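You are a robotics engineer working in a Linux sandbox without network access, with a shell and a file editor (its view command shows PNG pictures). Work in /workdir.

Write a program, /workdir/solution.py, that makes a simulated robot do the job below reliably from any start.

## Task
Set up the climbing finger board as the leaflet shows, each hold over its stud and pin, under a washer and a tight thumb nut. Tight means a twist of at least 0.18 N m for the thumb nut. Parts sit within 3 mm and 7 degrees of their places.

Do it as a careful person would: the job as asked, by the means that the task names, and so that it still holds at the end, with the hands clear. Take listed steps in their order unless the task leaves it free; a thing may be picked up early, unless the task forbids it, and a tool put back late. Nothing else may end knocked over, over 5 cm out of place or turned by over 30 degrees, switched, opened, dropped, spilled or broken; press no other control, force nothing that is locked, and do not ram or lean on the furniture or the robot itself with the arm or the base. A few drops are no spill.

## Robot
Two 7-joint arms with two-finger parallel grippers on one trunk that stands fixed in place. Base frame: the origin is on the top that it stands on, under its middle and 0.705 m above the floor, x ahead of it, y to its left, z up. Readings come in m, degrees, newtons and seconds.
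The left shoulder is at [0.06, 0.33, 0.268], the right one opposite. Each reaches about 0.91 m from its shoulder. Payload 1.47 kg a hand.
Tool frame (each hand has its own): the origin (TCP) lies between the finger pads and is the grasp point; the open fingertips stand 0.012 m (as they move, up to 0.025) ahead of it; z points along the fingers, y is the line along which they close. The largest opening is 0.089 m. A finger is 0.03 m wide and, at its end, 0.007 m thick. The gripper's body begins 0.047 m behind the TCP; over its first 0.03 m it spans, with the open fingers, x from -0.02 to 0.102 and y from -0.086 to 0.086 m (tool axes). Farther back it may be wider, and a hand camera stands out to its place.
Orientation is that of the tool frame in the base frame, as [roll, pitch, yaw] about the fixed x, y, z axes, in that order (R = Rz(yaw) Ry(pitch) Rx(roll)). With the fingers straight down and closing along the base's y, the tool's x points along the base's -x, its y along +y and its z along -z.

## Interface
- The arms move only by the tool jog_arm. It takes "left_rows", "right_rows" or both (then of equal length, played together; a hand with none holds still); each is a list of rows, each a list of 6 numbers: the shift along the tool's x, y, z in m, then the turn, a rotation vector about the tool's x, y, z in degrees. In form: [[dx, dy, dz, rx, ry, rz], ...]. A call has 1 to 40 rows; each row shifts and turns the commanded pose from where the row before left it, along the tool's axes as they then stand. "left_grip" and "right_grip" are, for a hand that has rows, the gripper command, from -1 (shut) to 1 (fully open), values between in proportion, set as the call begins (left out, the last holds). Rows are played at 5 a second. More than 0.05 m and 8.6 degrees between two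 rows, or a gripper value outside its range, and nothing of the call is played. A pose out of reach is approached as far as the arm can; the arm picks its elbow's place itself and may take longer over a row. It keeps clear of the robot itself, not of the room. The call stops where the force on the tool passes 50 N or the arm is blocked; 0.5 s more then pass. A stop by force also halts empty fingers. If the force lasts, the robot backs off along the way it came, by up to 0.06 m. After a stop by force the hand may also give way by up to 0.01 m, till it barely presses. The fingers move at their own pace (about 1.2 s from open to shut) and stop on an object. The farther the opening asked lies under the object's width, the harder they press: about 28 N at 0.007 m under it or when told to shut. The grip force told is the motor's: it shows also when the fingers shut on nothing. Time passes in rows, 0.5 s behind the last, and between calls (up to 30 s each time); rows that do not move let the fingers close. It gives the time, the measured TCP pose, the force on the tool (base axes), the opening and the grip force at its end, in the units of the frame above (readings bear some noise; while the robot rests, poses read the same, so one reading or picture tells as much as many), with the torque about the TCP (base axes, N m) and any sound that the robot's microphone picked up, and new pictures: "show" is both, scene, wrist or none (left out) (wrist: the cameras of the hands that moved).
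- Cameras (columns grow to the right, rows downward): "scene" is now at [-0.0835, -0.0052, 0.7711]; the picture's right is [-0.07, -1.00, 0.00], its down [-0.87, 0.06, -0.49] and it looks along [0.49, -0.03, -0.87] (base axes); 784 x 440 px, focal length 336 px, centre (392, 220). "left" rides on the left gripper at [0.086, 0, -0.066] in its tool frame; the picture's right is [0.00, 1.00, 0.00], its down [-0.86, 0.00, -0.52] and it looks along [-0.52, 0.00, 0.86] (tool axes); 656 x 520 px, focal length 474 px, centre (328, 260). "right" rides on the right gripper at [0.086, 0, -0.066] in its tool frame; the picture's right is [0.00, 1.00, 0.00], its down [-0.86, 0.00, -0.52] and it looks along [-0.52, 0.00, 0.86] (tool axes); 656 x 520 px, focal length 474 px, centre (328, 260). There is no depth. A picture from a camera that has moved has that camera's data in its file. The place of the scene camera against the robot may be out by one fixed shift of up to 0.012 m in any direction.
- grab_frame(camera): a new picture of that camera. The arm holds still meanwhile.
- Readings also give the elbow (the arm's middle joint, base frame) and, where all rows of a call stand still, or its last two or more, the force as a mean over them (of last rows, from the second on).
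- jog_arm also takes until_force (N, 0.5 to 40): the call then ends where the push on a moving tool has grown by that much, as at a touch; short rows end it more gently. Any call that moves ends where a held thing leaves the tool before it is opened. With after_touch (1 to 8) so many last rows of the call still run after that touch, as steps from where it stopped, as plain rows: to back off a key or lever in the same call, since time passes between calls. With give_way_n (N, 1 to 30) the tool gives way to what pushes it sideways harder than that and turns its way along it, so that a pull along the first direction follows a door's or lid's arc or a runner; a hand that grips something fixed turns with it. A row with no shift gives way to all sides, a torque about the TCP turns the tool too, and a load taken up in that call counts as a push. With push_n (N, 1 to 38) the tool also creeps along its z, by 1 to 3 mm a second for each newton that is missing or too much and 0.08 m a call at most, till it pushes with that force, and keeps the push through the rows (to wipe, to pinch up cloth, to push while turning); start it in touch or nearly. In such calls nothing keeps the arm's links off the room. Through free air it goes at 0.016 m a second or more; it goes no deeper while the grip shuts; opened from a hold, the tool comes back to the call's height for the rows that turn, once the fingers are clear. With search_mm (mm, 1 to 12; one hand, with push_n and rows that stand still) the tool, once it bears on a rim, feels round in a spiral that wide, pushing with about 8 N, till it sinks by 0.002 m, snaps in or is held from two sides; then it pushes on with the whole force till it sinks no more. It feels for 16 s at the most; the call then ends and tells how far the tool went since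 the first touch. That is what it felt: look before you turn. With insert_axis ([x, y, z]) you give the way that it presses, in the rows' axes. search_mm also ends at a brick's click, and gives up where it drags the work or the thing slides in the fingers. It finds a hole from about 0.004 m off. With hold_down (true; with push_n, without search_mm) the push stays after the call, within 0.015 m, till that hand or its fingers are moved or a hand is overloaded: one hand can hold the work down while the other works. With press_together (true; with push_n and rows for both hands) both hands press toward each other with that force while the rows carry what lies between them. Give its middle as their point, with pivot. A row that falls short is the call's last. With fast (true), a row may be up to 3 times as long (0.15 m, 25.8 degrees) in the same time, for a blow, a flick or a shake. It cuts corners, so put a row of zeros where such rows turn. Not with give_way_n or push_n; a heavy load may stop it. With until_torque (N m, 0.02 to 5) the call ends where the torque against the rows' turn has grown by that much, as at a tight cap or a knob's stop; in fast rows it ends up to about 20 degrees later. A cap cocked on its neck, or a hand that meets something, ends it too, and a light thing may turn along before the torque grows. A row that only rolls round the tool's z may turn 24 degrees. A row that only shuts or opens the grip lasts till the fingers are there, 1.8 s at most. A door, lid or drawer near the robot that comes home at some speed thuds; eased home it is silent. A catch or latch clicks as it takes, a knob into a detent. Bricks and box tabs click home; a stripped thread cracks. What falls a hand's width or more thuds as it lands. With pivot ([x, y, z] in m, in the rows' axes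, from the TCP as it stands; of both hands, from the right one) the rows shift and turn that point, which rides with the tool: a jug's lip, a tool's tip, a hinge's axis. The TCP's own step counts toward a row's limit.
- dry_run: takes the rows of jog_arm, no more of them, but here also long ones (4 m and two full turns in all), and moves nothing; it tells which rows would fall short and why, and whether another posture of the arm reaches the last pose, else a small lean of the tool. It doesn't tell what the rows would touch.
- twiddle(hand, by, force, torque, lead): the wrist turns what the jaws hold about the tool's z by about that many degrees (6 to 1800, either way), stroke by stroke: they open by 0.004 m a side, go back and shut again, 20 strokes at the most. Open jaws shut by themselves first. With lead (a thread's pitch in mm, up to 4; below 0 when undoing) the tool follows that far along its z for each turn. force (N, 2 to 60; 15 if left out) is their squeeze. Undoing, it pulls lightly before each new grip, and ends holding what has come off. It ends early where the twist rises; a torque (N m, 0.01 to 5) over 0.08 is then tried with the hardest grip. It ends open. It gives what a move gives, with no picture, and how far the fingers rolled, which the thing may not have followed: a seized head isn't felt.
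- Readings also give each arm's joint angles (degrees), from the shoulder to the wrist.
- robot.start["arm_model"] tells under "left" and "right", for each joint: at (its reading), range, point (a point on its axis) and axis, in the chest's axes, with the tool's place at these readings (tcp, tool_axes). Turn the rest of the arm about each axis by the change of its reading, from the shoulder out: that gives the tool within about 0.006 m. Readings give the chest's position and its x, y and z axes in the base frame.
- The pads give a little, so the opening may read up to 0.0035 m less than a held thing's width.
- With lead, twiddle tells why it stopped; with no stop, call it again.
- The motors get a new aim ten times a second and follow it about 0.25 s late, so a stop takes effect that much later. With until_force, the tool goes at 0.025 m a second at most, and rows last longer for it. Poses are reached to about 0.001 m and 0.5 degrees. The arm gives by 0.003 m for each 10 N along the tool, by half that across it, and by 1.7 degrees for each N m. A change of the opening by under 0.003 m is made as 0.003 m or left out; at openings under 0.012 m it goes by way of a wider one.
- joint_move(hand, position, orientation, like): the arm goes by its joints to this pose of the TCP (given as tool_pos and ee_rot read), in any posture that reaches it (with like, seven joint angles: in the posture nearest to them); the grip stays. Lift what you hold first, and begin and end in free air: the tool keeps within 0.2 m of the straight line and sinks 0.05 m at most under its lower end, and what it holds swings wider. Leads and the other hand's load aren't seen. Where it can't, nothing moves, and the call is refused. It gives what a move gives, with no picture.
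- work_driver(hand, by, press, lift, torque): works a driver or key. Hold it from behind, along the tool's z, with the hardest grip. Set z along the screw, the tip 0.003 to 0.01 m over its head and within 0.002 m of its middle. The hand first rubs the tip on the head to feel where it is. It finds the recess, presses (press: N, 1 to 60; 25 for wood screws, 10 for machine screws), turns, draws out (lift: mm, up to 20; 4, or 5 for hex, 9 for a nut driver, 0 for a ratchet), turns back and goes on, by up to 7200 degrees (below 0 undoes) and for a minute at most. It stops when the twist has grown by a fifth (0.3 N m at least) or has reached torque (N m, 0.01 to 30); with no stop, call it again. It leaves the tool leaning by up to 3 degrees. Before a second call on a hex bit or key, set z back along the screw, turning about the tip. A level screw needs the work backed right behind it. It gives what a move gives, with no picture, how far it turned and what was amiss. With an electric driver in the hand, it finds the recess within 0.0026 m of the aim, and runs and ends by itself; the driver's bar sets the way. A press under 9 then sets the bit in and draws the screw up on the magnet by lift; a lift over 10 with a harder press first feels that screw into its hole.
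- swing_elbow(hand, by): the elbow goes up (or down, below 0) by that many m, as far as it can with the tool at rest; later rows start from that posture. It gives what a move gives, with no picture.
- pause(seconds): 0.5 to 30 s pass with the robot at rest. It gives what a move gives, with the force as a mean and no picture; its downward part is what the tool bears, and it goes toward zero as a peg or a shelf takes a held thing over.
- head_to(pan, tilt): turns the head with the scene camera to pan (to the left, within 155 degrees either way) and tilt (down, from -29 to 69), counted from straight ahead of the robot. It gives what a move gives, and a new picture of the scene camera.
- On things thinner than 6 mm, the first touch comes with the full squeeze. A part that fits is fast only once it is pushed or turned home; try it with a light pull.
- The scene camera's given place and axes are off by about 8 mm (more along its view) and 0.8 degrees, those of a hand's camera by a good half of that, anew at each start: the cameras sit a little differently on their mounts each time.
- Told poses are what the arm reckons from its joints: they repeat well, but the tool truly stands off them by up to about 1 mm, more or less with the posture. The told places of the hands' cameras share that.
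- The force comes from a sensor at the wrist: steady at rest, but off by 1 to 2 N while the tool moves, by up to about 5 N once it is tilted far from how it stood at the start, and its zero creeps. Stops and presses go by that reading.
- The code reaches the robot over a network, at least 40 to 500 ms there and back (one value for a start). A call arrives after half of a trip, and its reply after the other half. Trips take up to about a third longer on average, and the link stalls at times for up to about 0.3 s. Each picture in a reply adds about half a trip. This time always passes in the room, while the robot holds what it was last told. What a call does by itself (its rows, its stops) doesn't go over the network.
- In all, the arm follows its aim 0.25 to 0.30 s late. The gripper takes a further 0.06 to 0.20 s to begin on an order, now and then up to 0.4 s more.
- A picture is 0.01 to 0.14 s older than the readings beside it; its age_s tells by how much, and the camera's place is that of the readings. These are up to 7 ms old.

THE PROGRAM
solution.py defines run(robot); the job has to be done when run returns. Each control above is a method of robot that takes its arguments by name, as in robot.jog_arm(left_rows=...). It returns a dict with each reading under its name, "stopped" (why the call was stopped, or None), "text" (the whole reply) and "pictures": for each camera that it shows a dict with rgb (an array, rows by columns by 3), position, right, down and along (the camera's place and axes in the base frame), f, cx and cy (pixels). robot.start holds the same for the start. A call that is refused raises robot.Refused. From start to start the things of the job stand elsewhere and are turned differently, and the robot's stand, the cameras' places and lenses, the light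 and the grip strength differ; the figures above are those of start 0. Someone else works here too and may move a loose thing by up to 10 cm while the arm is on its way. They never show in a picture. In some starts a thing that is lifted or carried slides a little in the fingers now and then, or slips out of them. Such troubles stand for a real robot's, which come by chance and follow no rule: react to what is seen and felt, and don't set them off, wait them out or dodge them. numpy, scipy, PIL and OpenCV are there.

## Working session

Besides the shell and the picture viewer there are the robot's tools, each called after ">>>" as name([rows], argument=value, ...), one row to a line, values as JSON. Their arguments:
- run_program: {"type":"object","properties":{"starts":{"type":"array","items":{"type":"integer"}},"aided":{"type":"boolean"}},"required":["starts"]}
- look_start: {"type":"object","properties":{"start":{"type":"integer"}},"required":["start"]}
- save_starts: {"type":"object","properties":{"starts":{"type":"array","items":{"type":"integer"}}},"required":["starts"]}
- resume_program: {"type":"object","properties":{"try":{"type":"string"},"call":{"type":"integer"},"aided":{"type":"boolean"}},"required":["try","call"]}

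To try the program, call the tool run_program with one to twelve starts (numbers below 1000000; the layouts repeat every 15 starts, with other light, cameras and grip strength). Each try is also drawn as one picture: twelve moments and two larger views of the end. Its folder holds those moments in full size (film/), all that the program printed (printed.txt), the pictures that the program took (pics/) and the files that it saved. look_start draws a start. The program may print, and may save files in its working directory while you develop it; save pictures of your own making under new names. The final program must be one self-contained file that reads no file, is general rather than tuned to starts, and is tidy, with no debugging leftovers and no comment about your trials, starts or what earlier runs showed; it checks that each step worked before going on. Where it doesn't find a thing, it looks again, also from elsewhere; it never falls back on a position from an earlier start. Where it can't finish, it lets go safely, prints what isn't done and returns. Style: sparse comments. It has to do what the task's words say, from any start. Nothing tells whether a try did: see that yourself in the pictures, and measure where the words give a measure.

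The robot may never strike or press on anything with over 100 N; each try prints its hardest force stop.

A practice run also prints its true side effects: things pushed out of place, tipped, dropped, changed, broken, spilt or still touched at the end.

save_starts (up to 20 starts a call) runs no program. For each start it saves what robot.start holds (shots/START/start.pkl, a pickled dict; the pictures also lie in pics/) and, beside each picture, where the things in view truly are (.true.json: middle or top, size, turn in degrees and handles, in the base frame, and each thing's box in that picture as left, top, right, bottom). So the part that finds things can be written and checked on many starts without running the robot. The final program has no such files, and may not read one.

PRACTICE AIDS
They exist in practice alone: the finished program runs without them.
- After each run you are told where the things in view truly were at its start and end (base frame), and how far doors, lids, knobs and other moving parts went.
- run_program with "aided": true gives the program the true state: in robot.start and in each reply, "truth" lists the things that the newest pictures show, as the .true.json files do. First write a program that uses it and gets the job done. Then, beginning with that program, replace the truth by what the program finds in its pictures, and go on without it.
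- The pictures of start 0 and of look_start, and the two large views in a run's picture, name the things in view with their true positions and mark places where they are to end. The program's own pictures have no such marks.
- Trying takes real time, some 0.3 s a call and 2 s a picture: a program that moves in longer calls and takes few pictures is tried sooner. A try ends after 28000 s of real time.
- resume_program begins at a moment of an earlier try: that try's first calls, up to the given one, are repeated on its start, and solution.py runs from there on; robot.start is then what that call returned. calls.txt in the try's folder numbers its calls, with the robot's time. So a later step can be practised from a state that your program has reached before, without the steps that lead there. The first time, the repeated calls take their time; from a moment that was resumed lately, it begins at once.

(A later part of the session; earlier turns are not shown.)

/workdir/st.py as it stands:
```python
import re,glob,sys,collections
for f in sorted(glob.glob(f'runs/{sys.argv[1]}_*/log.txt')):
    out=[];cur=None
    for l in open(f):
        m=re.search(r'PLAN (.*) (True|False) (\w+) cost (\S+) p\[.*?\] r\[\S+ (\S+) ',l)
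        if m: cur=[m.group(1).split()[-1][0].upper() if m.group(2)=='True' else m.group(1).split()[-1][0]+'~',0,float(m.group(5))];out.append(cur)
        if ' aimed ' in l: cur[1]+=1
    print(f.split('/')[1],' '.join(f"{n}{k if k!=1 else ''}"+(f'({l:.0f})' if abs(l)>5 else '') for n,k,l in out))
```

```bash
cd /workdir && cat src/j_job.py; cat dev.py; cat lg.sh; cat ed.py
```

```text
# ---------------------------------------------------------------- doing the job

PITCH = 1.25    # mm
TIGHT = 0.27    # N m
SQUEEZE = 10 * MM
ATTEMPTS = 12


def entry_level(shape):
    """The height at which a part first meets what it goes on or into."""
    return BOARD_TOP if shape is PEG else DOWEL_TOP if shape in RUNGS.values() else STUD_TOP


def lined_up(shape, T, goal):
    """The goal; for a round part that is at T, with the spin that it has."""
    return pose(swing(T[:3, 2], goal[:3, 2]) @ T[:3, :3], goal[:3, 3]) if shape.round else goal


def sits_at(shape, T, goal):
    """Whether a part at T is at the goal; a nut may be anywhere on its thread."""
    off = inv(goal) @ T
    turned = angle_between(off[:3, 2], UP) if shape.round else turn_between(off, np.eye(4))
    if shape.reversible:
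        turned = min(turned, 180 - turned)
    x, y, z = apply(off, shape.middle) - shape.middle
    return turned < 6 and np.hypot(x, y) < 2.7 * MM and -2.5 * MM < z < 2.5 * MM + NUT_START * (shape is NUT)


def seen_at(shape, goal, views):
    """The part's pose, if the pictures show such a part at the goal."""
    guesses = [goal @ flat_pose(0, 0, 0, spin) for spin in ((0, 10, 20) if shape is NUT else (0,))]
    found = best_fit(shape, guesses, views, doubts=(2, 2, 2, 3, 3, 10), reaches=(8, 5, 3, 2))
    note('seen_at', shape.name, show(inv(goal) @ found.pose), 'sc %.2f h %.2f seen %.2f' % (found.score, found.holes, found.seen))  #D
    near = np.abs(apply(found.pose, shape.middle) - apply(goal, shape.middle))[2] < 2.5 * MM
    return found.pose if found.score > 0.5 and near and sits_at(shape, found.pose, goal) else None


class Job(Bench):
    def __init__(self, robot):
        super().__init__(robot)
        self.done = {}    # the part of each finished step

    def on_board(self, part):
        return self.room.on_board(part.middle)

    def plan_with(self, parts, make):
        """The best plan that make(planner, limit) gives for one of the parts, with the nearer arm if it can."""
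        nearest = self.nearest_arm(parts[0].middle)
        for arm in (nearest, nearest.other):
            arm.other.park()
            best = None
            for part in parts:
                if not best or best.cost > 4:
                    best = make(Planner(self.room, arm, part), best.cost if best else np.inf) or best
            if best:
                return best
        return None

    def plan_aside(self, parts, away_from=None):
        shape = parts[0].shape
        return (self.plan_with(parts, lambda planner, limit: planner.aside(righting_tilts(shape), away_from, limit))
                or self.plan_with(parts, lambda planner, limit: planner.aside([(0, 90)], away_from, limit)))

    def choose(self, shape, target):
        """The next move toward the target: straight there, by way of a better grasp, or to clear the way."""
        others = [part for kind in STOCK if kind is not shape for part in self.loose(kind)]
        for stray in filter(self.on_board, others):
            plan = self.plan_aside([stray], apply(self.room.board, target[:3, 3]))
            if plan:
                return plan
        reach = lambda part: np.linalg.norm(self.nearest_arm(part.middle).kin.shoulder[:2] - part.middle[:2])
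        parts = sorted(self.loose(shape),
                       key=lambda part: reach(part) - 0.3 * abs(part.pose[2, 2]) + 0.1 * len(part.failures))
        for group in filter(None, (list(filter(self.on_board, parts)), parts)):
            plan = self.plan_with(group, lambda planner, limit: planner.direct(target, limit))
            if plan and not plan.part.moved:
                plan = Planner(self.room, plan.arm, plan.part).aside(righting_tilts(shape), limit=plan.cost - 2.5) or plan
            plan = plan or self.plan_aside(group)
            if plan:
                return plan
        crowding = [(other.solid.gap(part.middle) - 0.6 * other.middle[2], other, part)
                    for part in parts for other in others + parts if other is not part]
        for gap, other, part in sorted(crowding, key=lambda entry: entry[0]):
            plan = gap < 0.07 and self.plan_aside([other], part.middle)
            if plan:
                return plan
        raise Lost(f"no grasp reaches the {shape.name}")

    def look_past_pegs(self, arm):
        """A picture without the places where a peg in the board could be taken for the one that is handled."""
        view = arm.look()
        for part in self.room.parts:
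            if part.placed and part.shape is PEG:
                view.cover(PEG.bodies, part.pose)
        return view

    def track(self, part, views):
        """Refines the part's pose from close by, and checks that the last picture still shows it there."""
        shape = part.shape
        found = refit(shape, part.pose, views, (3, 3, 0.6, 6, 6, 8), (12, 8, 5, 3, 2))
        last = fit(shape, found.pose, views[-1:], (0.5, 0.5, 0.5, 2, 2, 2), reaches=(3, 2))
        moved = np.linalg.norm(apply(found.pose, shape.middle) - part.middle)
        note('track', part.shape.name, show(found.pose), 'sc %.2f h %.2f seen %.2f last %.2f moved %.1f turn %.1f' % (found.score, found.holes, found.seen, last.score, moved * 1e3, turn_between(found.pose, part.pose)))  #D
        if last.score < 0.33 or moved > (5 if found.convincing else 2.5) * MM:
            raise Trouble(f"the {shape.name} is not where it was")
        part.move(found.pose)

    def pick(self, plan):
        arm, part = plan.arm, plan.part
        self.take_turn(arm)
        T = part.pose @ plan.tool
        arm.go(arm.raised(T), [T])
        views = [arm.look()]
        self.track(part, views)
        T = part.pose @ plan.tool
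        top = apply(part.pose, part.shape.points)[:, 2].max()
        near = shifted(T, approach(T) * (top + 6 * MM - fingertips(T, plan.width)[:, 2].min()))
        arm.must_jog(near, step=0.005, opening=plan.opening, until_force=6)
        self.track(part, views + [arm.look()])
        T, unloaded = part.pose @ plan.tool, arm.force
        way = approach(T) * distance(T, near)
        arm.must_jog(shifted(T, way), T, step=0.003, until_force=6)
        arm.set_opening(plan.width - SQUEEZE)
        note('closed %.1f of %.1f' % (arm.opening * 1e3, plan.width * 1e3), 'F', arm.force, show(inv(T) @ arm.tcp))  #D
        if not -5 * MM < arm.opening - plan.width < 3 * MM:
            arm.set_opening(plan.opening)
            raise Trouble(f"the fingers missed the {part.shape.name}")
        gripped = arm.tcp
        arm.load, arm.grip = part, pose(p=(inv(gripped) @ T)[:3, 3] * (1, 0, 1)) @ inv(plan.tool)
        for _ in range(3):
            if arm.jog(shifted(gripped, way), step=0.003, until_force=6) or unloaded[2] - arm.force[2] > 3:
                break
        note('lifted', arm.force - unloaded)  #D
        if unloaded[2] - arm.force[2] > 3 or distance(arm.tcp, gripped) < 5 * MM:
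            arm.jog(gripped, step=0.003)
            self.let_go(arm, plan.opening)
            raise Trouble(f"the {part.shape.name} does not come free")
        arm.rise()

    def sight_load(self, arm, view):
        """Sees how the part sits in the fingers, where it may have slid, most likely downward."""
        shape, up, across = arm.load.shape, approach(arm.tcp), arm.tcp[:3, 1]
        axes, spin = np.c_[np.cross(across, up), across, up], 1 if shape.round else 4
        held, back = arm.tcp @ arm.grip @ pose(p=shape.middle), pose(p=-shape.middle)
        slides = [nudged(held, np.r_[axes @ (x, 0, z) * MM, across * np.radians(tilt)]) @ back
                  for x, z in ((0, 0), (0, -3), (0, -7), (-5, 0), (5, 0)) for tilt in (-12, 0, 12)]
        fits = [fit(shape, held @ back, [view], (1, 0.4, 0.5, 1, 3, spin), axes)]
        fits += [fit(shape, T, [view], (0.5, 0.4, 2, 1.5, 8, spin), axes) for T in slides]

        def belief(found):
            x, _, z = (apply(found.pose, shape.middle) - held[:3, 3]) @ axes / MM
            return found.merit - 0.05 * abs(x) - max(0.04 * z, -0.012 * z) - 0.003 * turn_between(found.pose, held)

        found = max(fits, key=lambda f: belief(f) + 0.03 * (f is fits[0]))
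        for f in {fits[0]: 0, found: 0}: note('in hand', shape.name, (apply(f.pose, shape.middle) - held[:3, 3]) @ axes * 1e3, np.degrees(rotvec(f.pose[:3, :3] @ held[:3, :3].T)) @ axes, 'sc %.2f h %.2f seen %.2f open %.1f' % (f.score, f.holes, f.seen, arm.opening * 1e3))  #D
        if found.convincing or found is fits[0] and found.score > 0.4:
            arm.grip = inv(arm.tcp) @ found.pose
        arm.load.move(arm.tcp @ arm.grip)

    def tool_for(self, arm, goal, above=0.0):
        return shifted(lined_up(arm.load.shape, arm.tcp @ arm.grip, goal), UP * above) @ inv(arm.grip)

    def bring(self, plan, above):
        """Carries the part to about that height over its goal."""
        arm, T = plan.arm, plan.goal @ plan.tool
        arm.go(arm.raised(T, arm.load, arm.grip), [T])
        if not arm.jog(shifted(T, UP * above), step=0.005, until_force=4):
            arm.must_jog(shifted(arm.tcp, UP * 0.006))

    def let_go(self, arm, opening):
        part, arm.load = arm.load, None
        part.move(arm.tcp @ arm.grip)
        part.doubted = True
        arm.set_opening(opening)
        arm.must_jog(shifted(arm.tcp, approach(arm.tcp) * 0.03), step=0.006)

    def set_aside(self, plan):
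        arm = plan.arm
        self.bring(plan, 0.012)
        self.sight_load(arm, arm.look())
        arm.jog(self.tool_for(arm, plan.goal, 0.012), until_force=4)
        arm.jog(self.tool_for(arm, plan.goal, -2 * MM), step=0.0012, until_force=3)
        plan.part.moved = True
        self.let_go(arm, plan.release)

    def feel_way(self, arm, free_force, free_torque):
        """Leans lightly on what the part has met and yields to the push of the chamfers. Returns whether it sank."""
        shape, top, square = arm.load.shape, arm.tcp[2, 3], 0
        firm = 2 if shape is WASHER else 3.5
        for _ in range(14):
            push, lever = arm.force - free_force, apply(arm.tcp @ arm.grip, shape.middle) - arm.tcp[:3, 3]
            sideways = np.linalg.norm(push[:2])
            twist = 0 if shape.round else (arm.torque - free_torque - np.cross(lever, push))[2]
            note('feel', push, 'tw %.3f' % twist, (arm.tcp @ arm.grip)[:3, 3] * 1e3)  #D
            if top - arm.tcp[2, 3] > 2.5 * MM and push[2] < firm:
                return True
            square += push[2] > firm and sideways < 0.2 * push[2] and abs(twist) < 0.02
            if square > 2:
                break
            shift = np.r_[push[:2] * min(0.5, 0.8 / (sideways + 0.01)), np.clip(0.5 * (push[2] - 1.5 * firm), -0.8, 1)]
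            spin = np.radians(np.clip(8 * twist, -0.7, 0.7)) * UP
            arm.play([nudged(arm.tcp, np.r_[shift * MM - np.cross(spin, lever), spin])], rest=3)
        return False

    def press_home(self, arm, level):
        """Pushes the part straight down to the level, feeling its way in where it catches."""
        washer = arm.load.shape is WASHER
        arm.play([], rest=3)
        free, left = (arm.force, arm.torque), lambda: (arm.tcp @ arm.grip)[2, 3] - level
        for _ in range(4):
            arm.jog(shifted(arm.tcp, -UP * (left() + 2 * MM * (not washer))), step=0.0016,
                    until_force=2.5 if washer else 5)
            note('left %.1f' % (left() * 1e3), 'F', arm.force, show(arm.tcp @ arm.grip))  #D
            if left() < 2 * MM or not self.feel_way(arm, *free):
                break
        return left() < 3.2 * MM

    def mount(self, plan):
        arm, shape, room = plan.arm, plan.part.shape, self.room
        place = inv(room.board) @ plan.goal
        above = entry_level(shape) - apply(place, shape.points)[:, 2].min() + 4 * MM
        self.bring(plan, above)
        for ahead, aside in ((0, 0), (2.2, 0), (-2.2, 0), (0, 0), (0, 2.2), (0, -2.2), (4.2, 0), (-4.2, 0)):
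            view = self.look_past_pegs(arm)
            self.sight_load(arm, view)
            self.follow_board([view])
            across = unit(arm.tcp[:3, 1] * (1, 1, 0))
            goal = shifted(room.board @ place, (np.cross(across, UP) * ahead + across * aside) * MM)
            if self.board_doubted:
                raise Trouble("the finger board is not where it was")
            if min(room.hand_gaps(self.tool_for(arm, room.board @ place), (arm.opening,), arm.load)) < -1.5 * MM:
                raise Trouble(f"the {shape.name} has slid too far in the fingers")
            for _ in range(2):
                if distance(arm.tcp, self.tool_for(arm, goal, above)) > 0.5 * MM:
                    arm.play([self.tool_for(arm, goal, above)], step=0.002, rest=1, until_force=6)
            note('aimed', show(inv(shifted(goal, UP * above)) @ arm.tcp @ arm.grip))  #D
            start = arm.tcp
            if self.press_home(arm, goal[2, 3]) and (shape is not WASHER or self.still_level(arm)):
                return self.let_go(arm, plan.release)
            arm.must_jog(shifted(arm.tcp, UP * (start[2, 3] - arm.tcp[2, 3])), step=0.004)
        raise Trouble(f"the {shape.name} does not go home")

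    def still_level(self, arm):
        """A washer that met the stud with its face has been tipped in the fingers."""
        found = fit(WASHER, arm.tcp @ arm.grip, [arm.look()], (1, 1, 1, 3, 3, 1), reaches=(6, 4, 2.5, 2))
        note('level', show(inv(arm.tcp @ arm.grip) @ found.pose), 'sc %.2f h %.2f' % (found.score, found.holes))  #D
        return found.score > 0.35

    def confirm(self, arm, shape, target):
        """The part's pose if the hand's camera shows it at its place on the board while the hand rises."""
        views = [self.look_past_pegs(arm)]
        arm.rise()
        views.append(self.look_past_pegs(arm))
        self.follow_board(views)
        return seen_at(shape, self.room.board @ target, views)

    def straddle(self, nut, target):
        """Sets open fingers beside two flats of a nut, with the arm free to turn it; returns that arm.

        The elbow wanders while the wrist turns, so the arm that stands farther from the leaflet comes first.
        """
        def way(arm, pinch):
            T = nut.pose @ pinch.tool(0, 0, pinch.depths[0])
            then = [T @ pose(turn(2, roll)) for roll in (0, 60, 120, 180, 210)]
            return arm.best_posture(arm.raised(T), then)[1], then

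        for arm in sorted(self.arms, key=lambda arm: -self.room.leaflet_gap(arm.kin.shoulder)):
            arm.other.park()
            arm.rise()
            cost, then = min((way(arm, pinch) for pinch in pinches(NUT)[:12]), key=lambda option: option[0])
            if cost < np.inf:
                arm.go(arm.raised(then[0]), then)
                self.follow_board([arm.look()])
                off = ((self.room.board @ target)[:3, 3] - nut.pose[:3, 3]) * (1, 1, 0)
                nut.move(shifted(nut.pose, off))
                arm.must_jog(shifted(then[0], off), step=0.005, opening=0.044, until_force=6)
                note('straddle', arm.hand, arm.q, show(arm.tcp), off * 1e3)  #D
                return arm
        raise Trouble("no arm can turn the thumb nut")

    def twist(self, arm, by):
        """Turns the nut between the fingers; returns how far, and whether it stopped at the full torque."""
        rolled = arm.call("twiddle", hand=arm.hand, by=by, lead=PITCH, torque=TIGHT)["fingers rolled"] or 0
        return rolled, "torque asked for" in (arm.stopped or "")

    def screw(self, nut, target):
        """Turns a nut down its stud; returns whether it is tight on its washer."""
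        arm = self.straddle(nut, target)
        seat = self.room.board @ target
        grip, turned, tight = inv(arm.tcp) @ nut.pose, 0.0, False
        needed = (nut.pose[2, 3] - seat[2, 3]) / MM / PITCH * 360
        while not tight and turned < needed + 900:
            rolled, stalled = self.twist(arm, 600)
            turned += max(rolled, 30)
            if stalled:
                rolled, stalled = self.twist(arm, 120)
                turned, tight = turned + rolled, stalled and rolled < 60
            nut.move(lined_up(NUT, arm.tcp @ grip, shifted(seat, UP * max(needed - turned, 0) / 360 * PITCH * MM)))
            note('turned %.0f of %.0f' % (turned, needed), arm.q, 'gap %.1f' % (arm.gaps(arm.q[None], True)[0] * 1e3), show(arm.tcp))  #D
            if not tight and arm.gaps(arm.q[None], True)[0] < 0.012:
                break
        jammed = tight and turned < needed - 600
        if jammed:
            arm.call("twiddle", hand=arm.hand, by=-max(turned, 90), lead=-PITCH, force=40)
            arm.set_opening(0.044)
        arm.must_jog(shifted(arm.tcp, UP * 0.03), step=0.006)
        seen, again = self.confirm(arm, NUT, target) is not None, nut.tightened
        nut.tightened = tight and not jammed
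        return nut.tightened and (seen or again)

    def recover(self):
        """Empties the hands and takes them out from among the parts."""
        for arm in self.arms:
            for _ in range(3):
                try:
                    arm.rise()
                    plan = arm.load and Planner(self.room, arm, arm.load).unload()
                    if plan:
                        self.set_aside(plan)
                    if not arm.load:
                        break
                except Trouble as trouble:
                    note('RECOVER', trouble)  #D
                    continue
            if arm.load:
                arm.jog(shifted(arm.tcp, -UP * arm.tcp[2, 3]), step=0.004, until_force=4)
                self.let_go(arm, arm.opening + 8 * MM)

    def fetch(self, shape, target):
        """Makes one move toward the target; returns the part if it is then seen there."""
        plan = self.choose(shape, target)
        arm, part, grasp = plan.arm, plan.part, plan.part.pose @ plan.tool
        note('PLAN', part.shape.name, plan.mounts, arm.hand, 'cost %.1f' % plan.cost, show(grasp), '->', show(plan.goal @ plan.tool), 'open %.0f' % (plan.opening * 1e3))  #D
        try:
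            self.pick(plan)
            if not plan.mounts:
                return self.set_aside(plan)
            self.mount(plan)
        except Trouble:
            part.doubted = True
            part.failures.append(grasp)
            raise
        T = self.confirm(arm, shape, shifted(target, UP * NUT_START * (shape is NUT)))
        if T is None:
            return None
        part.move(T)
        return part

    def attempt(self, shape, target):
        """Returns the part once it is at the target for good."""
        self.find_doubted()
        self.hunt(shape)
        if not self.loose(shape):
            raise Lost(f"a {shape.name} is nowhere to be seen")
        there = [part for part in self.loose(shape) if sits_at(shape, part.pose, self.room.board @ target)]
        part = there[0] if there else self.fetch(shape, target)
        if not part:
            return None
        if shape is NUT:
            part.move(lined_up(NUT, part.pose, flat_pose(*part.pose[:3, 3])))
            part.doubted = True
            if not self.screw(part, target):
                return None
        part.move(lined_up(shape, flat_pose(0, 0, 0, heading(part.pose[:, 0])), self.room.board @ target))
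        part.placed, part.doubted = True, False
        return part

    def do_step(self, k):
        shape, target = self.steps[k]
        for _ in range(ATTEMPTS):
            try:
                part = self.attempt(shape, target)
            except Lost:
                raise
            except Trouble as trouble:
                note('TROUBLE', trouble)  #D
                self.recover()
                continue
            if part:
                self.done[k] = part
                return
        raise Lost(f"the {shape.name} could not be put in place")

    def inspect(self):
        """Looks the board over, and reopens the step of each rung or peg that is not seen at its place."""
        views = self.survey_board()
        for k, part in list(self.done.items()):
            if (part.shape is PEG or part.shape in RUNGS.values()) and seen_at(part.shape, part.pose, views) is None:
                part.placed, part.doubted = False, True
                del self.done[k]

    def work(self):
        self.survey()
        self.build()

    def build(self):
        for last in (False, True):
            for k in range(len(self.steps)):
                if k not in self.done:
                    save_state(self, f'state{k}.pkl'); note('STEP', k)  #D
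                    self.do_step(k)
            if not last:
                self.inspect()

    def withdraw(self):
        self.recover()
        for arm in self.arms:
            arm.park()

    def undone(self):
        if not self.steps:
            return "the whole set-up"
        return ", ".join(shape.name for k, (shape, _) in enumerate(self.steps) if k not in self.done)


def run(robot):
    job = Job(robot)
    try:
        job.work()
    except Trouble as trouble:
        print(f"Stopped: {trouble}. Not done: {job.undone()}.")
    try:
        job.withdraw()
    except Trouble as trouble:
        print(f"The arms are not parked: {trouble}.")
    save_state(job)  #D
import pickle,glob,os
SRC=''.join(open(f).read() for f in sorted(glob.glob('/workdir/src/*.py')))
exec(compile(SRC,'src','exec'))
np.set_printoptions(precision=4,suppress=True,linewidth=170)
from scipy.optimize import least_squares
#!/bin/bash
# lg.sh run start from to : log lines between call numbers
awk -v a=$3 -v b=$4 '{n=substr($1,2)+0; if(n>=a&&n<=b) print}' /workdir/runs/$1*_start$2/log.txt | sed -E 's/ t[0-9]+ c[0-9]+\]/]/; s/np.float64//g; s/stopped in row ([0-9]+) \((left|right) hand\): /row\1 /; s/the force on the tool changed by as much as was asked[^|]*/TOUCH /; s/(left|right) joints allow a turn about the tool.s z of: \[[^]]*\]//; s/; the commanded pose[^|]*//; s/the twist at the wrist rose to the torque asked for/TIGHT/; s/, .lead.: 1.25, .torque.: 0.27//; s/ +/ /g' | cut -c1-${5:-200}
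def sub(f,a,b):
    f='src/'+f+'.py';s=open(f).read();assert s.count(a)==1,(f,a,s.count(a));open(f,'w').write(s.replace(a,b))
def between(f,a,b,new):
    f='src/'+f+'.py';s=open(f).read();assert s.count(a)==1,(f,a,s.count(a));i=s.index(a);j=s.index(b,i) if b else len(s);open(f,'w').write(s[:i]+new+s[j:])
```

>>> run_program(starts=[45,47,49,50,52,40])

```text
start 45: the program ran to its end; ended at 1729 s after 681 calls; force stops 0; side effects: none; picture: runs/022_start45/film.png
truly, at the start (base frame, m): red climbing hold middle [0.221, -0.08, 0.02], turned 178.0 degrees; thick washer middle [0.683, 0.148, 0.018], turned 45.0 degrees; blue climbing hold middle [0.184, -0.289, 0.02], turned 22.0 degrees; thick washer middle [0.724, 0.19, 0.018], turned 45.0 degrees; thick washer middle [0.765, 0.231, 0.018], turned 45.0 degrees; green climbing hold middle [0.275, -0.221, 0.02], turned -40.0 degrees; thick washer middle [0.806, 0.272, 0.018], turned 45.0 degrees; pale finger rung middle [0.062, -0.091, 0.016], turned 46.0 degrees; climbing peg middle [0.562, 0.38, 0.044], turned -5.0 degrees; climbing peg middle [0.44, 0.291, 0.013], turned -49.0 degrees; climbing peg middle [0.588, 0.21, 0.044], turned 156.0 degrees; thumb nut middle [0.626, 0.443, 0.017], turned -30.0 degrees; thumb nut middle [0.581, 0.479, 0.01], turned -57.0 degrees; thumb nut middle [0.859, 0.284, 0.011], turned -118.0 degrees; thumb nut middle [0.647, 0.227, 0.017], turned -175.0 degrees; finger board leaflet middle [0.239, 0.27, 0.133], turned 45.0 degrees
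truly, at the end (base frame, m): red climbing hold middle [0.294, 0.054, 0.037], turned 45.0 degrees; blue climbing hold middle [0.449, 0.206, 0.037], turned 136.0 degrees; yellow climbing hold middle [0.383, -0.022, 0.037], turned -44.0 degrees; green climbing hold middle [0.533, 0.134, 0.037], turned -135.0 degrees; thick washer middle [0.529, 0.137, 0.05], turned 56.0 degrees; dark finger rung middle [0.359, 0.147, 0.036], turned 45.0 degrees; pale finger rung middle [0.396, 0.111, 0.033], turned 46.0 degrees; climbing peg middle [0.439, 0.069, 0.041], turned 1.0 degrees; climbing peg middle [0.499, 0.065, 0.041], turned -124.0 degrees; climbing peg middle [0.443, 0.008, 0.041], turned 155.0 degrees; thumb nut middle [0.529, 0.137, 0.06], turned -124.0 degrees; thumb nut middle [0.377, -0.028, 0.06], turned 171.0 degrees; coffee dripper middle [0.616, 0.767, 0.159], turned -55.0 degrees; finger board leaflet middle [0.239, 0.27, 0.133], turned 45.0 degrees
truly, parts that move: coffee mill crank turns from 0 (shut) to 360 (open) degrees: 0 at the start, 0 to 0 on the way, 0 at the end; coffee mill drawer slides from 0 (shut) to 75 (open) mm: 0 at the start, 0 to 0 on the way, 0 at the end

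start 47: the program ran to its end; ended at 1808 s after 737 calls; force stops 0; side effects: none; picture: runs/022_start47/film.png
truly, at the start (base frame, m): red climbing hold middle [0.255, -0.083, 0.02], turned 33.0 degrees; thick washer middle [0.683, 0.148, 0.018], turned 45.0 degrees; blue climbing hold middle [0.232, -0.325, 0.02], turned 156.0 degrees; thick washer middle [0.724, 0.19, 0.018], turned 45.0 degrees; yellow climbing hold middle [0.166, -0.187, 0.02], turned 45.0 degrees; thick washer middle [0.765, 0.231, 0.018], turned 45.0 degrees; green climbing hold middle [0.389, -0.209, 0.02], turned -116.0 degrees; thick washer middle [0.806, 0.272, 0.018], turned 45.0 degrees; dark finger rung middle [0.175, -0.069, 0.019], turned 45.0 degrees; pale finger rung middle [0.072, -0.16, 0.016], turned 34.0 degrees; climbing peg middle [0.703, 0.383, 0.044], turned -1.0 degrees; climbing peg middle [0.527, 0.351, 0.044], turned 106.0 degrees; climbing peg middle [0.617, 0.303, 0.044], turned -17.0 degrees; thumb nut middle [0.829, 0.221, 0.013], turned -112.0 degrees; thumb nut middle [0.777, 0.161, 0.01], turned 95.0 degrees; thumb nut middle [0.552, 0.245, 0.017], turned -142.0 degrees
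truly, at the end (base frame, m): red climbing hold middle [0.291, 0.059, 0.037], turned 44.0 degrees; thick washer middle [0.298, 0.053, 0.05], turned 35.0 degrees; blue climbing hold middle [0.451, 0.207, 0.037], turned 134.0 degrees; thick washer middle [0.456, 0.212, 0.05], turned 54.0 degrees; yellow climbing hold middle [0.378, -0.02, 0.037], turned -47.0 degrees; thick washer middle [0.373, -0.025, 0.05], turned 56.0 degrees; green climbing hold middle [0.532, 0.132, 0.037], turned -136.0 degrees; thick washer middle [0.528, 0.136, 0.05], turned 28.0 degrees; dark finger rung middle [0.359, 0.151, 0.036], turned 44.0 degrees; pale finger rung middle [0.395, 0.113, 0.033], turned 44.0 degrees; climbing peg middle [0.497, 0.065, 0.041], turned -3.0 degrees; climbing peg middle [0.44, 0.01, 0.041], turned 114.0 degrees; climbing peg middle [0.436, 0.07, 0.041], turned -12.0 degrees; thumb nut middle [0.528, 0.136, 0.06], turned -86.0 degrees; thumb nut middle [0.372, -0.025, 0.06], turned 84.0 degrees; thumb nut middle [0.298, 0.053, 0.06], turned -171.0 degrees

start 49: the program ran to its end; ended at 1672 s after 685 calls; force stops 0; side effects: none; picture: runs/022_start49/film.png
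truly, at the start (base frame, m): red climbing hold middle [0.253, -0.106, 0.02], turned 53.0 degrees; thick washer middle [0.683, 0.148, 0.018], turned 45.0 degrees; blue climbing hold middle [0.239, -0.344, 0.02], turned 77.0 degrees; thick washer middle [0.724, 0.19, 0.018], turned 45.0 degrees; yellow climbing hold middle [0.166, -0.187, 0.02], turned 45.0 degrees; thick washer middle [0.765, 0.231, 0.018], turned 45.0 degrees; green climbing hold middle [0.319, -0.218, 0.02], turned -162.0 degrees; thick washer middle [0.806, 0.272, 0.018], turned 45.0 degrees; dark finger rung middle [0.175, -0.069, 0.019], turned 45.0 degrees; pale finger rung middle [0.262, -0.272, 0.016], turned 135.0 degrees; climbing peg middle [0.61, 0.274, 0.044], turned 11.0 degrees; climbing peg middle [0.701, 0.284, 0.044], turned 174.0 degrees; climbing peg middle [0.493, 0.33, 0.044], turned 44.0 degrees; thumb nut middle [0.798, 0.168, 0.014], turned -137.0 degrees; thumb nut middle [0.756, 0.143, 0.01], turned 69.0 degrees; thumb nut middle [0.605, 0.457, 0.017], turned 140.0 degrees
truly, at the end (base frame, m): red climbing hold middle [0.294, 0.056, 0.037], turned 44.0 degrees; thick washer middle [0.299, 0.05, 0.05], turned 40.0 degrees; blue climbing hold middle [0.45, 0.206, 0.037], turned 135.0 degrees; thick washer middle [0.455, 0.211, 0.05], turned 45.0 degrees; yellow climbing hold middle [0.381, -0.022, 0.037], turned -45.0 degrees; thick washer middle [0.376, -0.027, 0.05], turned 39.0 degrees; green climbing hold middle [0.533, 0.133, 0.037], turned -135.0 degrees; thick washer middle [0.529, 0.137, 0.05], turned 34.0 degrees; dark finger rung middle [0.359, 0.149, 0.036], turned 45.0 degrees; pale finger rung middle [0.396, 0.112, 0.033], turned -135.0 degrees;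 climbing peg middle [0.443, 0.008, 0.041], turned 15.0 degrees; climbing peg middle [0.499, 0.065, 0.041], turned -166.0 degrees; climbing peg middle [0.439, 0.069, 0.041], turned 56.0 degrees; thumb nut middle [0.529, 0.137, 0.06], turned -65.0 degrees; thumb nut middle [0.376, -0.027, 0.06], turned 57.0 degrees; thumb nut middle [0.3, 0.05, 0.06], turned 117.0 degrees

start 50: the program ran to its end; ended at 1641 s after 651 calls; force stops 0; side effects: none; picture: runs/022_start50/film.png
truly, at the start (base frame, m): red climbing hold middle [0.243, -0.082, 0.02], turned 136.0 degrees; thick washer middle [0.683, 0.148, 0.018], turned 45.0 degrees; blue climbing hold middle [0.185, -0.277, 0.02], turned -38.0 degrees; thick washer middle [0.724, 0.19, 0.018], turned 45.0 degrees; yellow climbing hold middle [0.166, -0.187, 0.02], turned 45.0 degrees; thick washer middle [0.765, 0.231, 0.018], turned 45.0 degrees; green climbing hold middle [0.313, -0.28, 0.02], turned 105.0 degrees; thick washer middle [0.806, 0.272, 0.018], turned 45.0 degrees; dark finger rung middle [0.175, -0.069, 0.019], turned 45.0 degrees; pale finger rung middle [0.072, -0.116, 0.016], turned -126.0 degrees; climbing peg middle [0.71, 0.413, 0.044], turned -41.0 degrees; climbing peg middle [0.556, 0.357, 0.044], turned 27.0 degrees; climbing peg middle [0.635, 0.441, 0.044], turned 4.0 degrees; thumb nut middle [0.666, 0.331, 0.017], turned -85.0 degrees; thumb nut middle [0.632, 0.365, 0.017], turned 39.0 degrees; thumb nut middle [0.782, 0.361, 0.01], turned -132.0 degrees
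truly, at the end (base frame, m): red climbing hold middle [0.294, 0.057, 0.037], turned 45.0 degrees; blue climbing hold middle [0.451, 0.207, 0.037], turned 135.0 degrees; thick washer middle [0.456, 0.211, 0.05], turned 59.0 degrees; yellow climbing hold middle [0.383, -0.021, 0.037], turned -45.0 degrees; thick washer middle [0.377, -0.026, 0.05], turned 46.0 degrees; green climbing hold middle [0.534, 0.134, 0.037], turned -135.0 degrees; thick washer middle [0.53, 0.137, 0.05], turned 41.0 degrees; dark finger rung middle [0.361, 0.149, 0.036], turned 45.0 degrees; pale finger rung middle [0.397, 0.112, 0.033], turned -135.0 degrees; climbing peg middle [0.5, 0.065, 0.041], turned -54.0 degrees; climbing peg middle [0.44, 0.069, 0.041], turned 24.0 degrees; climbing peg middle [0.444, 0.009, 0.041], turned 17.0 degrees; thumb nut middle [0.456, 0.212, 0.06], turned -115.0 degrees; thumb nut middle [0.301, 0.05, 0.06], turned -2.0 degrees; thumb nut middle [0.377, -0.026, 0.06], turned 178.0 degrees; thumb nut middle [0.53, 0.137, 0.06], turned 147.0 degrees

start 52: the program ran to its end; ended at 1701 s after 670 calls; force stops 0; side effects: none; picture: runs/022_start52/film.png
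truly, at the start (base frame, m): red climbing hold middle [0.279, -0.082, 0.02], turned 113.0 degrees; thick washer middle [0.683, 0.148, 0.018], turned 45.0 degrees; blue climbing hold middle [0.281, -0.265, 0.02], turned -63.0 degrees; thick washer middle [0.724, 0.19, 0.018], turned 45.0 degrees; yellow climbing hold middle [0.166, -0.187, 0.02], turned 45.0 degrees; thick washer middle [0.765, 0.231, 0.018], turned 45.0 degrees; green climbing hold middle [0.389, -0.211, 0.02], turned -170.0 degrees; thick washer middle [0.806, 0.272, 0.018], turned 45.0 degrees; dark finger rung middle [0.062, -0.186, 0.017], turned 66.0 degrees; pale finger rung middle [0.145, -0.069, 0.016], turned -125.0 degrees; climbing peg middle [0.574, 0.518, 0.012], turned 47.0 degrees; climbing peg middle [0.593, 0.398, 0.044], turned 30.0 degrees; climbing peg middle [0.589, 0.313, 0.044], turned 112.0 degrees; thumb nut middle [0.822, 0.214, 0.013], turned 68.0 degrees; thumb nut middle [0.488, 0.331, 0.017], turned 17.0 degrees; thumb nut middle [0.719, 0.419, 0.013], turned 62.0 degrees
truly, at the end (base frame, m): red climbing hold middle [0.294, 0.057, 0.037], turned 44.0 degrees; blue climbing hold middle [0.45, 0.207, 0.037], turned 135.0 degrees; thick washer middle [0.455, 0.212, 0.05], turned 57.0 degrees; yellow climbing hold middle [0.382, -0.02, 0.037], turned -46.0 degrees; thick washer middle [0.376, -0.026, 0.05], turned 49.0 degrees; green climbing hold middle [0.533, 0.134, 0.037], turned -135.0 degrees; thick washer middle [0.529, 0.137, 0.05], turned 52.0 degrees; dark finger rung middle [0.36, 0.149, 0.036], turned -135.0 degrees; pale finger rung middle [0.397, 0.113, 0.033], turned -135.0 degrees; climbing peg middle [0.5, 0.066, 0.041], turned 50.0 degrees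; climbing peg middle [0.443, 0.009, 0.041], turned 37.0 degrees; climbing peg middle [0.439, 0.071, 0.041], turned 117.0 degrees; thumb nut middle [0.53, 0.138, 0.06], turned 84.0 degrees; thumb nut middle [0.3, 0.051, 0.06], turned -6.0 degrees; thumb nut middle [0.376, -0.026, 0.06], turned 57.0 degrees; thumb nut middle [0.455, 0.212, 0.06], turned 144.0 degrees
truly, parts that move: coffee mill drawer slides from 0 (shut) to 75 (open) mm: 0 at the start, 0 to 0 on the way, 0 at the end; coffee mill crank turns from 0 (shut) to 360 (open) degrees: 0 at the start, 0 to 0 on the way, 0 at the end

start 40: the program ran to its end; ended at 1728 s after 621 calls; force stops 0; side effects: none; picture: runs/022_start40/film.png
truly, at the start (base frame, m): red climbing hold middle [0.231, -0.04, 0.02], turned -55.0 degrees; thick washer middle [0.694, 0.14, 0.018], turned 45.0 degrees; blue climbing hold middle [0.035, -0.171, 0.017], turned 149.0 degrees; thick washer middle [0.735, 0.182, 0.018], turned 45.0 degrees; yellow climbing hold middle [0.166, -0.187, 0.02], turned 45.0 degrees; thick washer middle [0.776, 0.223, 0.018], turned 45.0 degrees; thick washer middle [0.817, 0.264, 0.018], turned 45.0 degrees; climbing peg middle [0.634, 0.387, 0.044], turned -85.0 degrees; climbing peg middle [0.573, 0.389, 0.044], turned 41.0 degrees; climbing peg middle [0.766, 0.355, 0.044], turned 144.0 degrees; thumb nut middle [0.637, 0.471, 0.017], turned 25.0 degrees; thumb nut middle [0.612, 0.257, 0.017], turned 153.0 degrees; thumb nut middle [0.502, 0.304, 0.017], turned 69.0 degrees; thumb nut middle [0.701, 0.287, 0.017], turned 12.0 degrees; finger board leaflet middle [0.239, 0.27, 0.133], turned 45.0 degrees; finger board middle [0.416, 0.093, 0.033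], turned 45.0 degrees
truly, at the end (base frame, m): red climbing hold middle [0.294, 0.056, 0.037], turned 45.0 degrees; blue climbing hold middle [0.45, 0.207, 0.037], turned 136.0 degrees; thick washer middle [0.455, 0.212, 0.05], turned 33.0 degrees; yellow climbing hold middle [0.381, -0.021, 0.037], turned -45.0 degrees; thick washer middle [0.376, -0.026, 0.05], turned 38.0 degrees; green climbing hold middle [0.533, 0.134, 0.037], turned -135.0 degrees; thick washer middle [0.529, 0.138, 0.05], turned 35.0 degrees; dark finger rung middle [0.36, 0.15, 0.036], turned 45.0 degrees; pale finger rung middle [0.396, 0.112, 0.033], turned 44.0 degrees; climbing peg middle [0.442, 0.009, 0.041], turned -92.0 degrees; climbing peg middle [0.439, 0.07, 0.041], turned 16.0 degrees; climbing peg middle [0.499, 0.066, 0.041], turned 152.0 degrees; thumb nut middle [0.376, -0.026, 0.06], turned -5.0 degrees; thumb nut middle [0.455, 0.212, 0.06], turned 144.0 degrees; thumb nut middle [0.3, 0.051, 0.06], turned 40.0 degrees; thumb nut middle [0.529, 0.138, 0.06], turned -5.0 degrees
truly, parts that move: coffee mill drawer slides from 0 (shut) to 75 (open) mm: 0 at the start, 0 to 0 on the way, 0 at the end; coffee mill crank turns from 0 (shut) to 360 (open) degrees: 0 at the start, 0 to 0 on the way, 0 at the end
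```

```bash
cd /workdir && python st.py 022; for s in 45 47 49 50 52 40; do echo == $s; cat runs/022_start$s/printed.txt | tail -3; grep -E "TROUBLE|SLIP|RECOVER|leant|look_around|thud" runs/022_start$s/log.txt | cut -c1-220; done
```

```text
022_start40 R R(20) H H(-10) H(10) H W W(-10) W(-20) W(-30) N N N N P P P(10)
022_start45 R R H H(20) H(10) H W W W(-10) W(-20) N(7) N N N(-27) P P P0(39) P(-61)
022_start47 R R(-10) H H H(-20) H W W W(-10) W(-20) N N N(-28) N(-18) P0 P P3 P
022_start49 R R H H H(10) H W W W(-10) W(-20) N N N(-28) n~0(-22) N(-40) P P P
022_start50 R R(-10) H H(20) H(-20) H W W W(-10) W(-20) N N N0(-16) N(27) N(-50) P P P
022_start52 R(21) R H H H(10) H W W W(-10) W(-20) N N(-13) N N(-18) P P P(-39)
== 45
[592 p122 t1600 c84] look_around [0.44 0.07 0.04] 3 [] 17
[618 p130 t1639 c86] look_around [0.44 0.01 0.04] 3 [] 17
[621 p131 t1645 c88] TROUBLE the peg is not where it was
[627 p134 t1652 c88] look_around [0.44 0.29 0.01] 3 [] 17
[659 p142 t1706 c93] look_around [0.5  0.07 0.04] 3 [] 17
[671 p148 t1718 c95] look_around [0.4  0.11 0.03] 3 [('peg', array([443.97,   8.46,  40.58]))] 17
[677 p151 t1725 c96] look_around [0.44 0.01 0.04] 3 [] 17
== 47
[574 p108 t1392 c86]    left jog_arm {'until_force': 6} | None | left joints allow a turn about the tool's z of: [180.0, -170.0] the left forearm leant on something, up to 6 N F [ 0.4 -1.1 -0.2] z37.5
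[577 p108 t1397 c86]    left jog_arm {'until_force': 6} | None | left joints allow a turn about the tool's z of: [180.0, -170.0] the left forearm leant on something, up to 4 N F [ 0.4 -1.1 -0.4] z47.3
[631 p116 t1642 c89] SLIP jog_arm stopped in row 3 (left hand): the held thing left the tool; the commanded pose is now the measured one 0.0148 p[527.0 351.3 164.0] r[-179.8 0.0 89.5]
[631 p116 t1642 c89] TROUBLE the peg slipped out of the fingers
[638 p119 t1649 c89] look_around [0.53 0.35 0.06] 3 [] 17
== 49
[540 p108 t1288 c78]    left jog_arm {'until_force': 6} | None | left joints allow a turn about the tool's z of: [160.0, -200.0] the left forearm leant on something, up to 6 N F [-0.3 -0.2  0.8] z30.9
[575 p112 t1340 c79] look_around [ 0.25 -0.06  0.02] 3 [] 17
[683 p141 t1668 c88] look_around [0.4  0.11 0.03] 3 [] 17
== 50
[463 p100 t1025 c75]    left jog_arm {'until_force': 6} | stopped in row 7 (left hand): the arm was blocked (forearm on something outside); the commanded pose | left joints allow a turn about the tool's z of: [230.0, -13
[463 p100 t1025 c75] TROUBLE the left arm fell short: stopped in row 7 (left hand): the arm was blocked (forearm on something outside); the commanded pose is now the measured one
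[471 p103 t1033 c75] look_around [0.78 0.36 0.01] 3 [] 17
== 52
[668 p135 t1697 c90] look_around [0.4  0.11 0.03] 3 [] 17
== 40
[615 p135 t1724 c94] look_around [0.4  0.11 0.03] 3 [] 17
```

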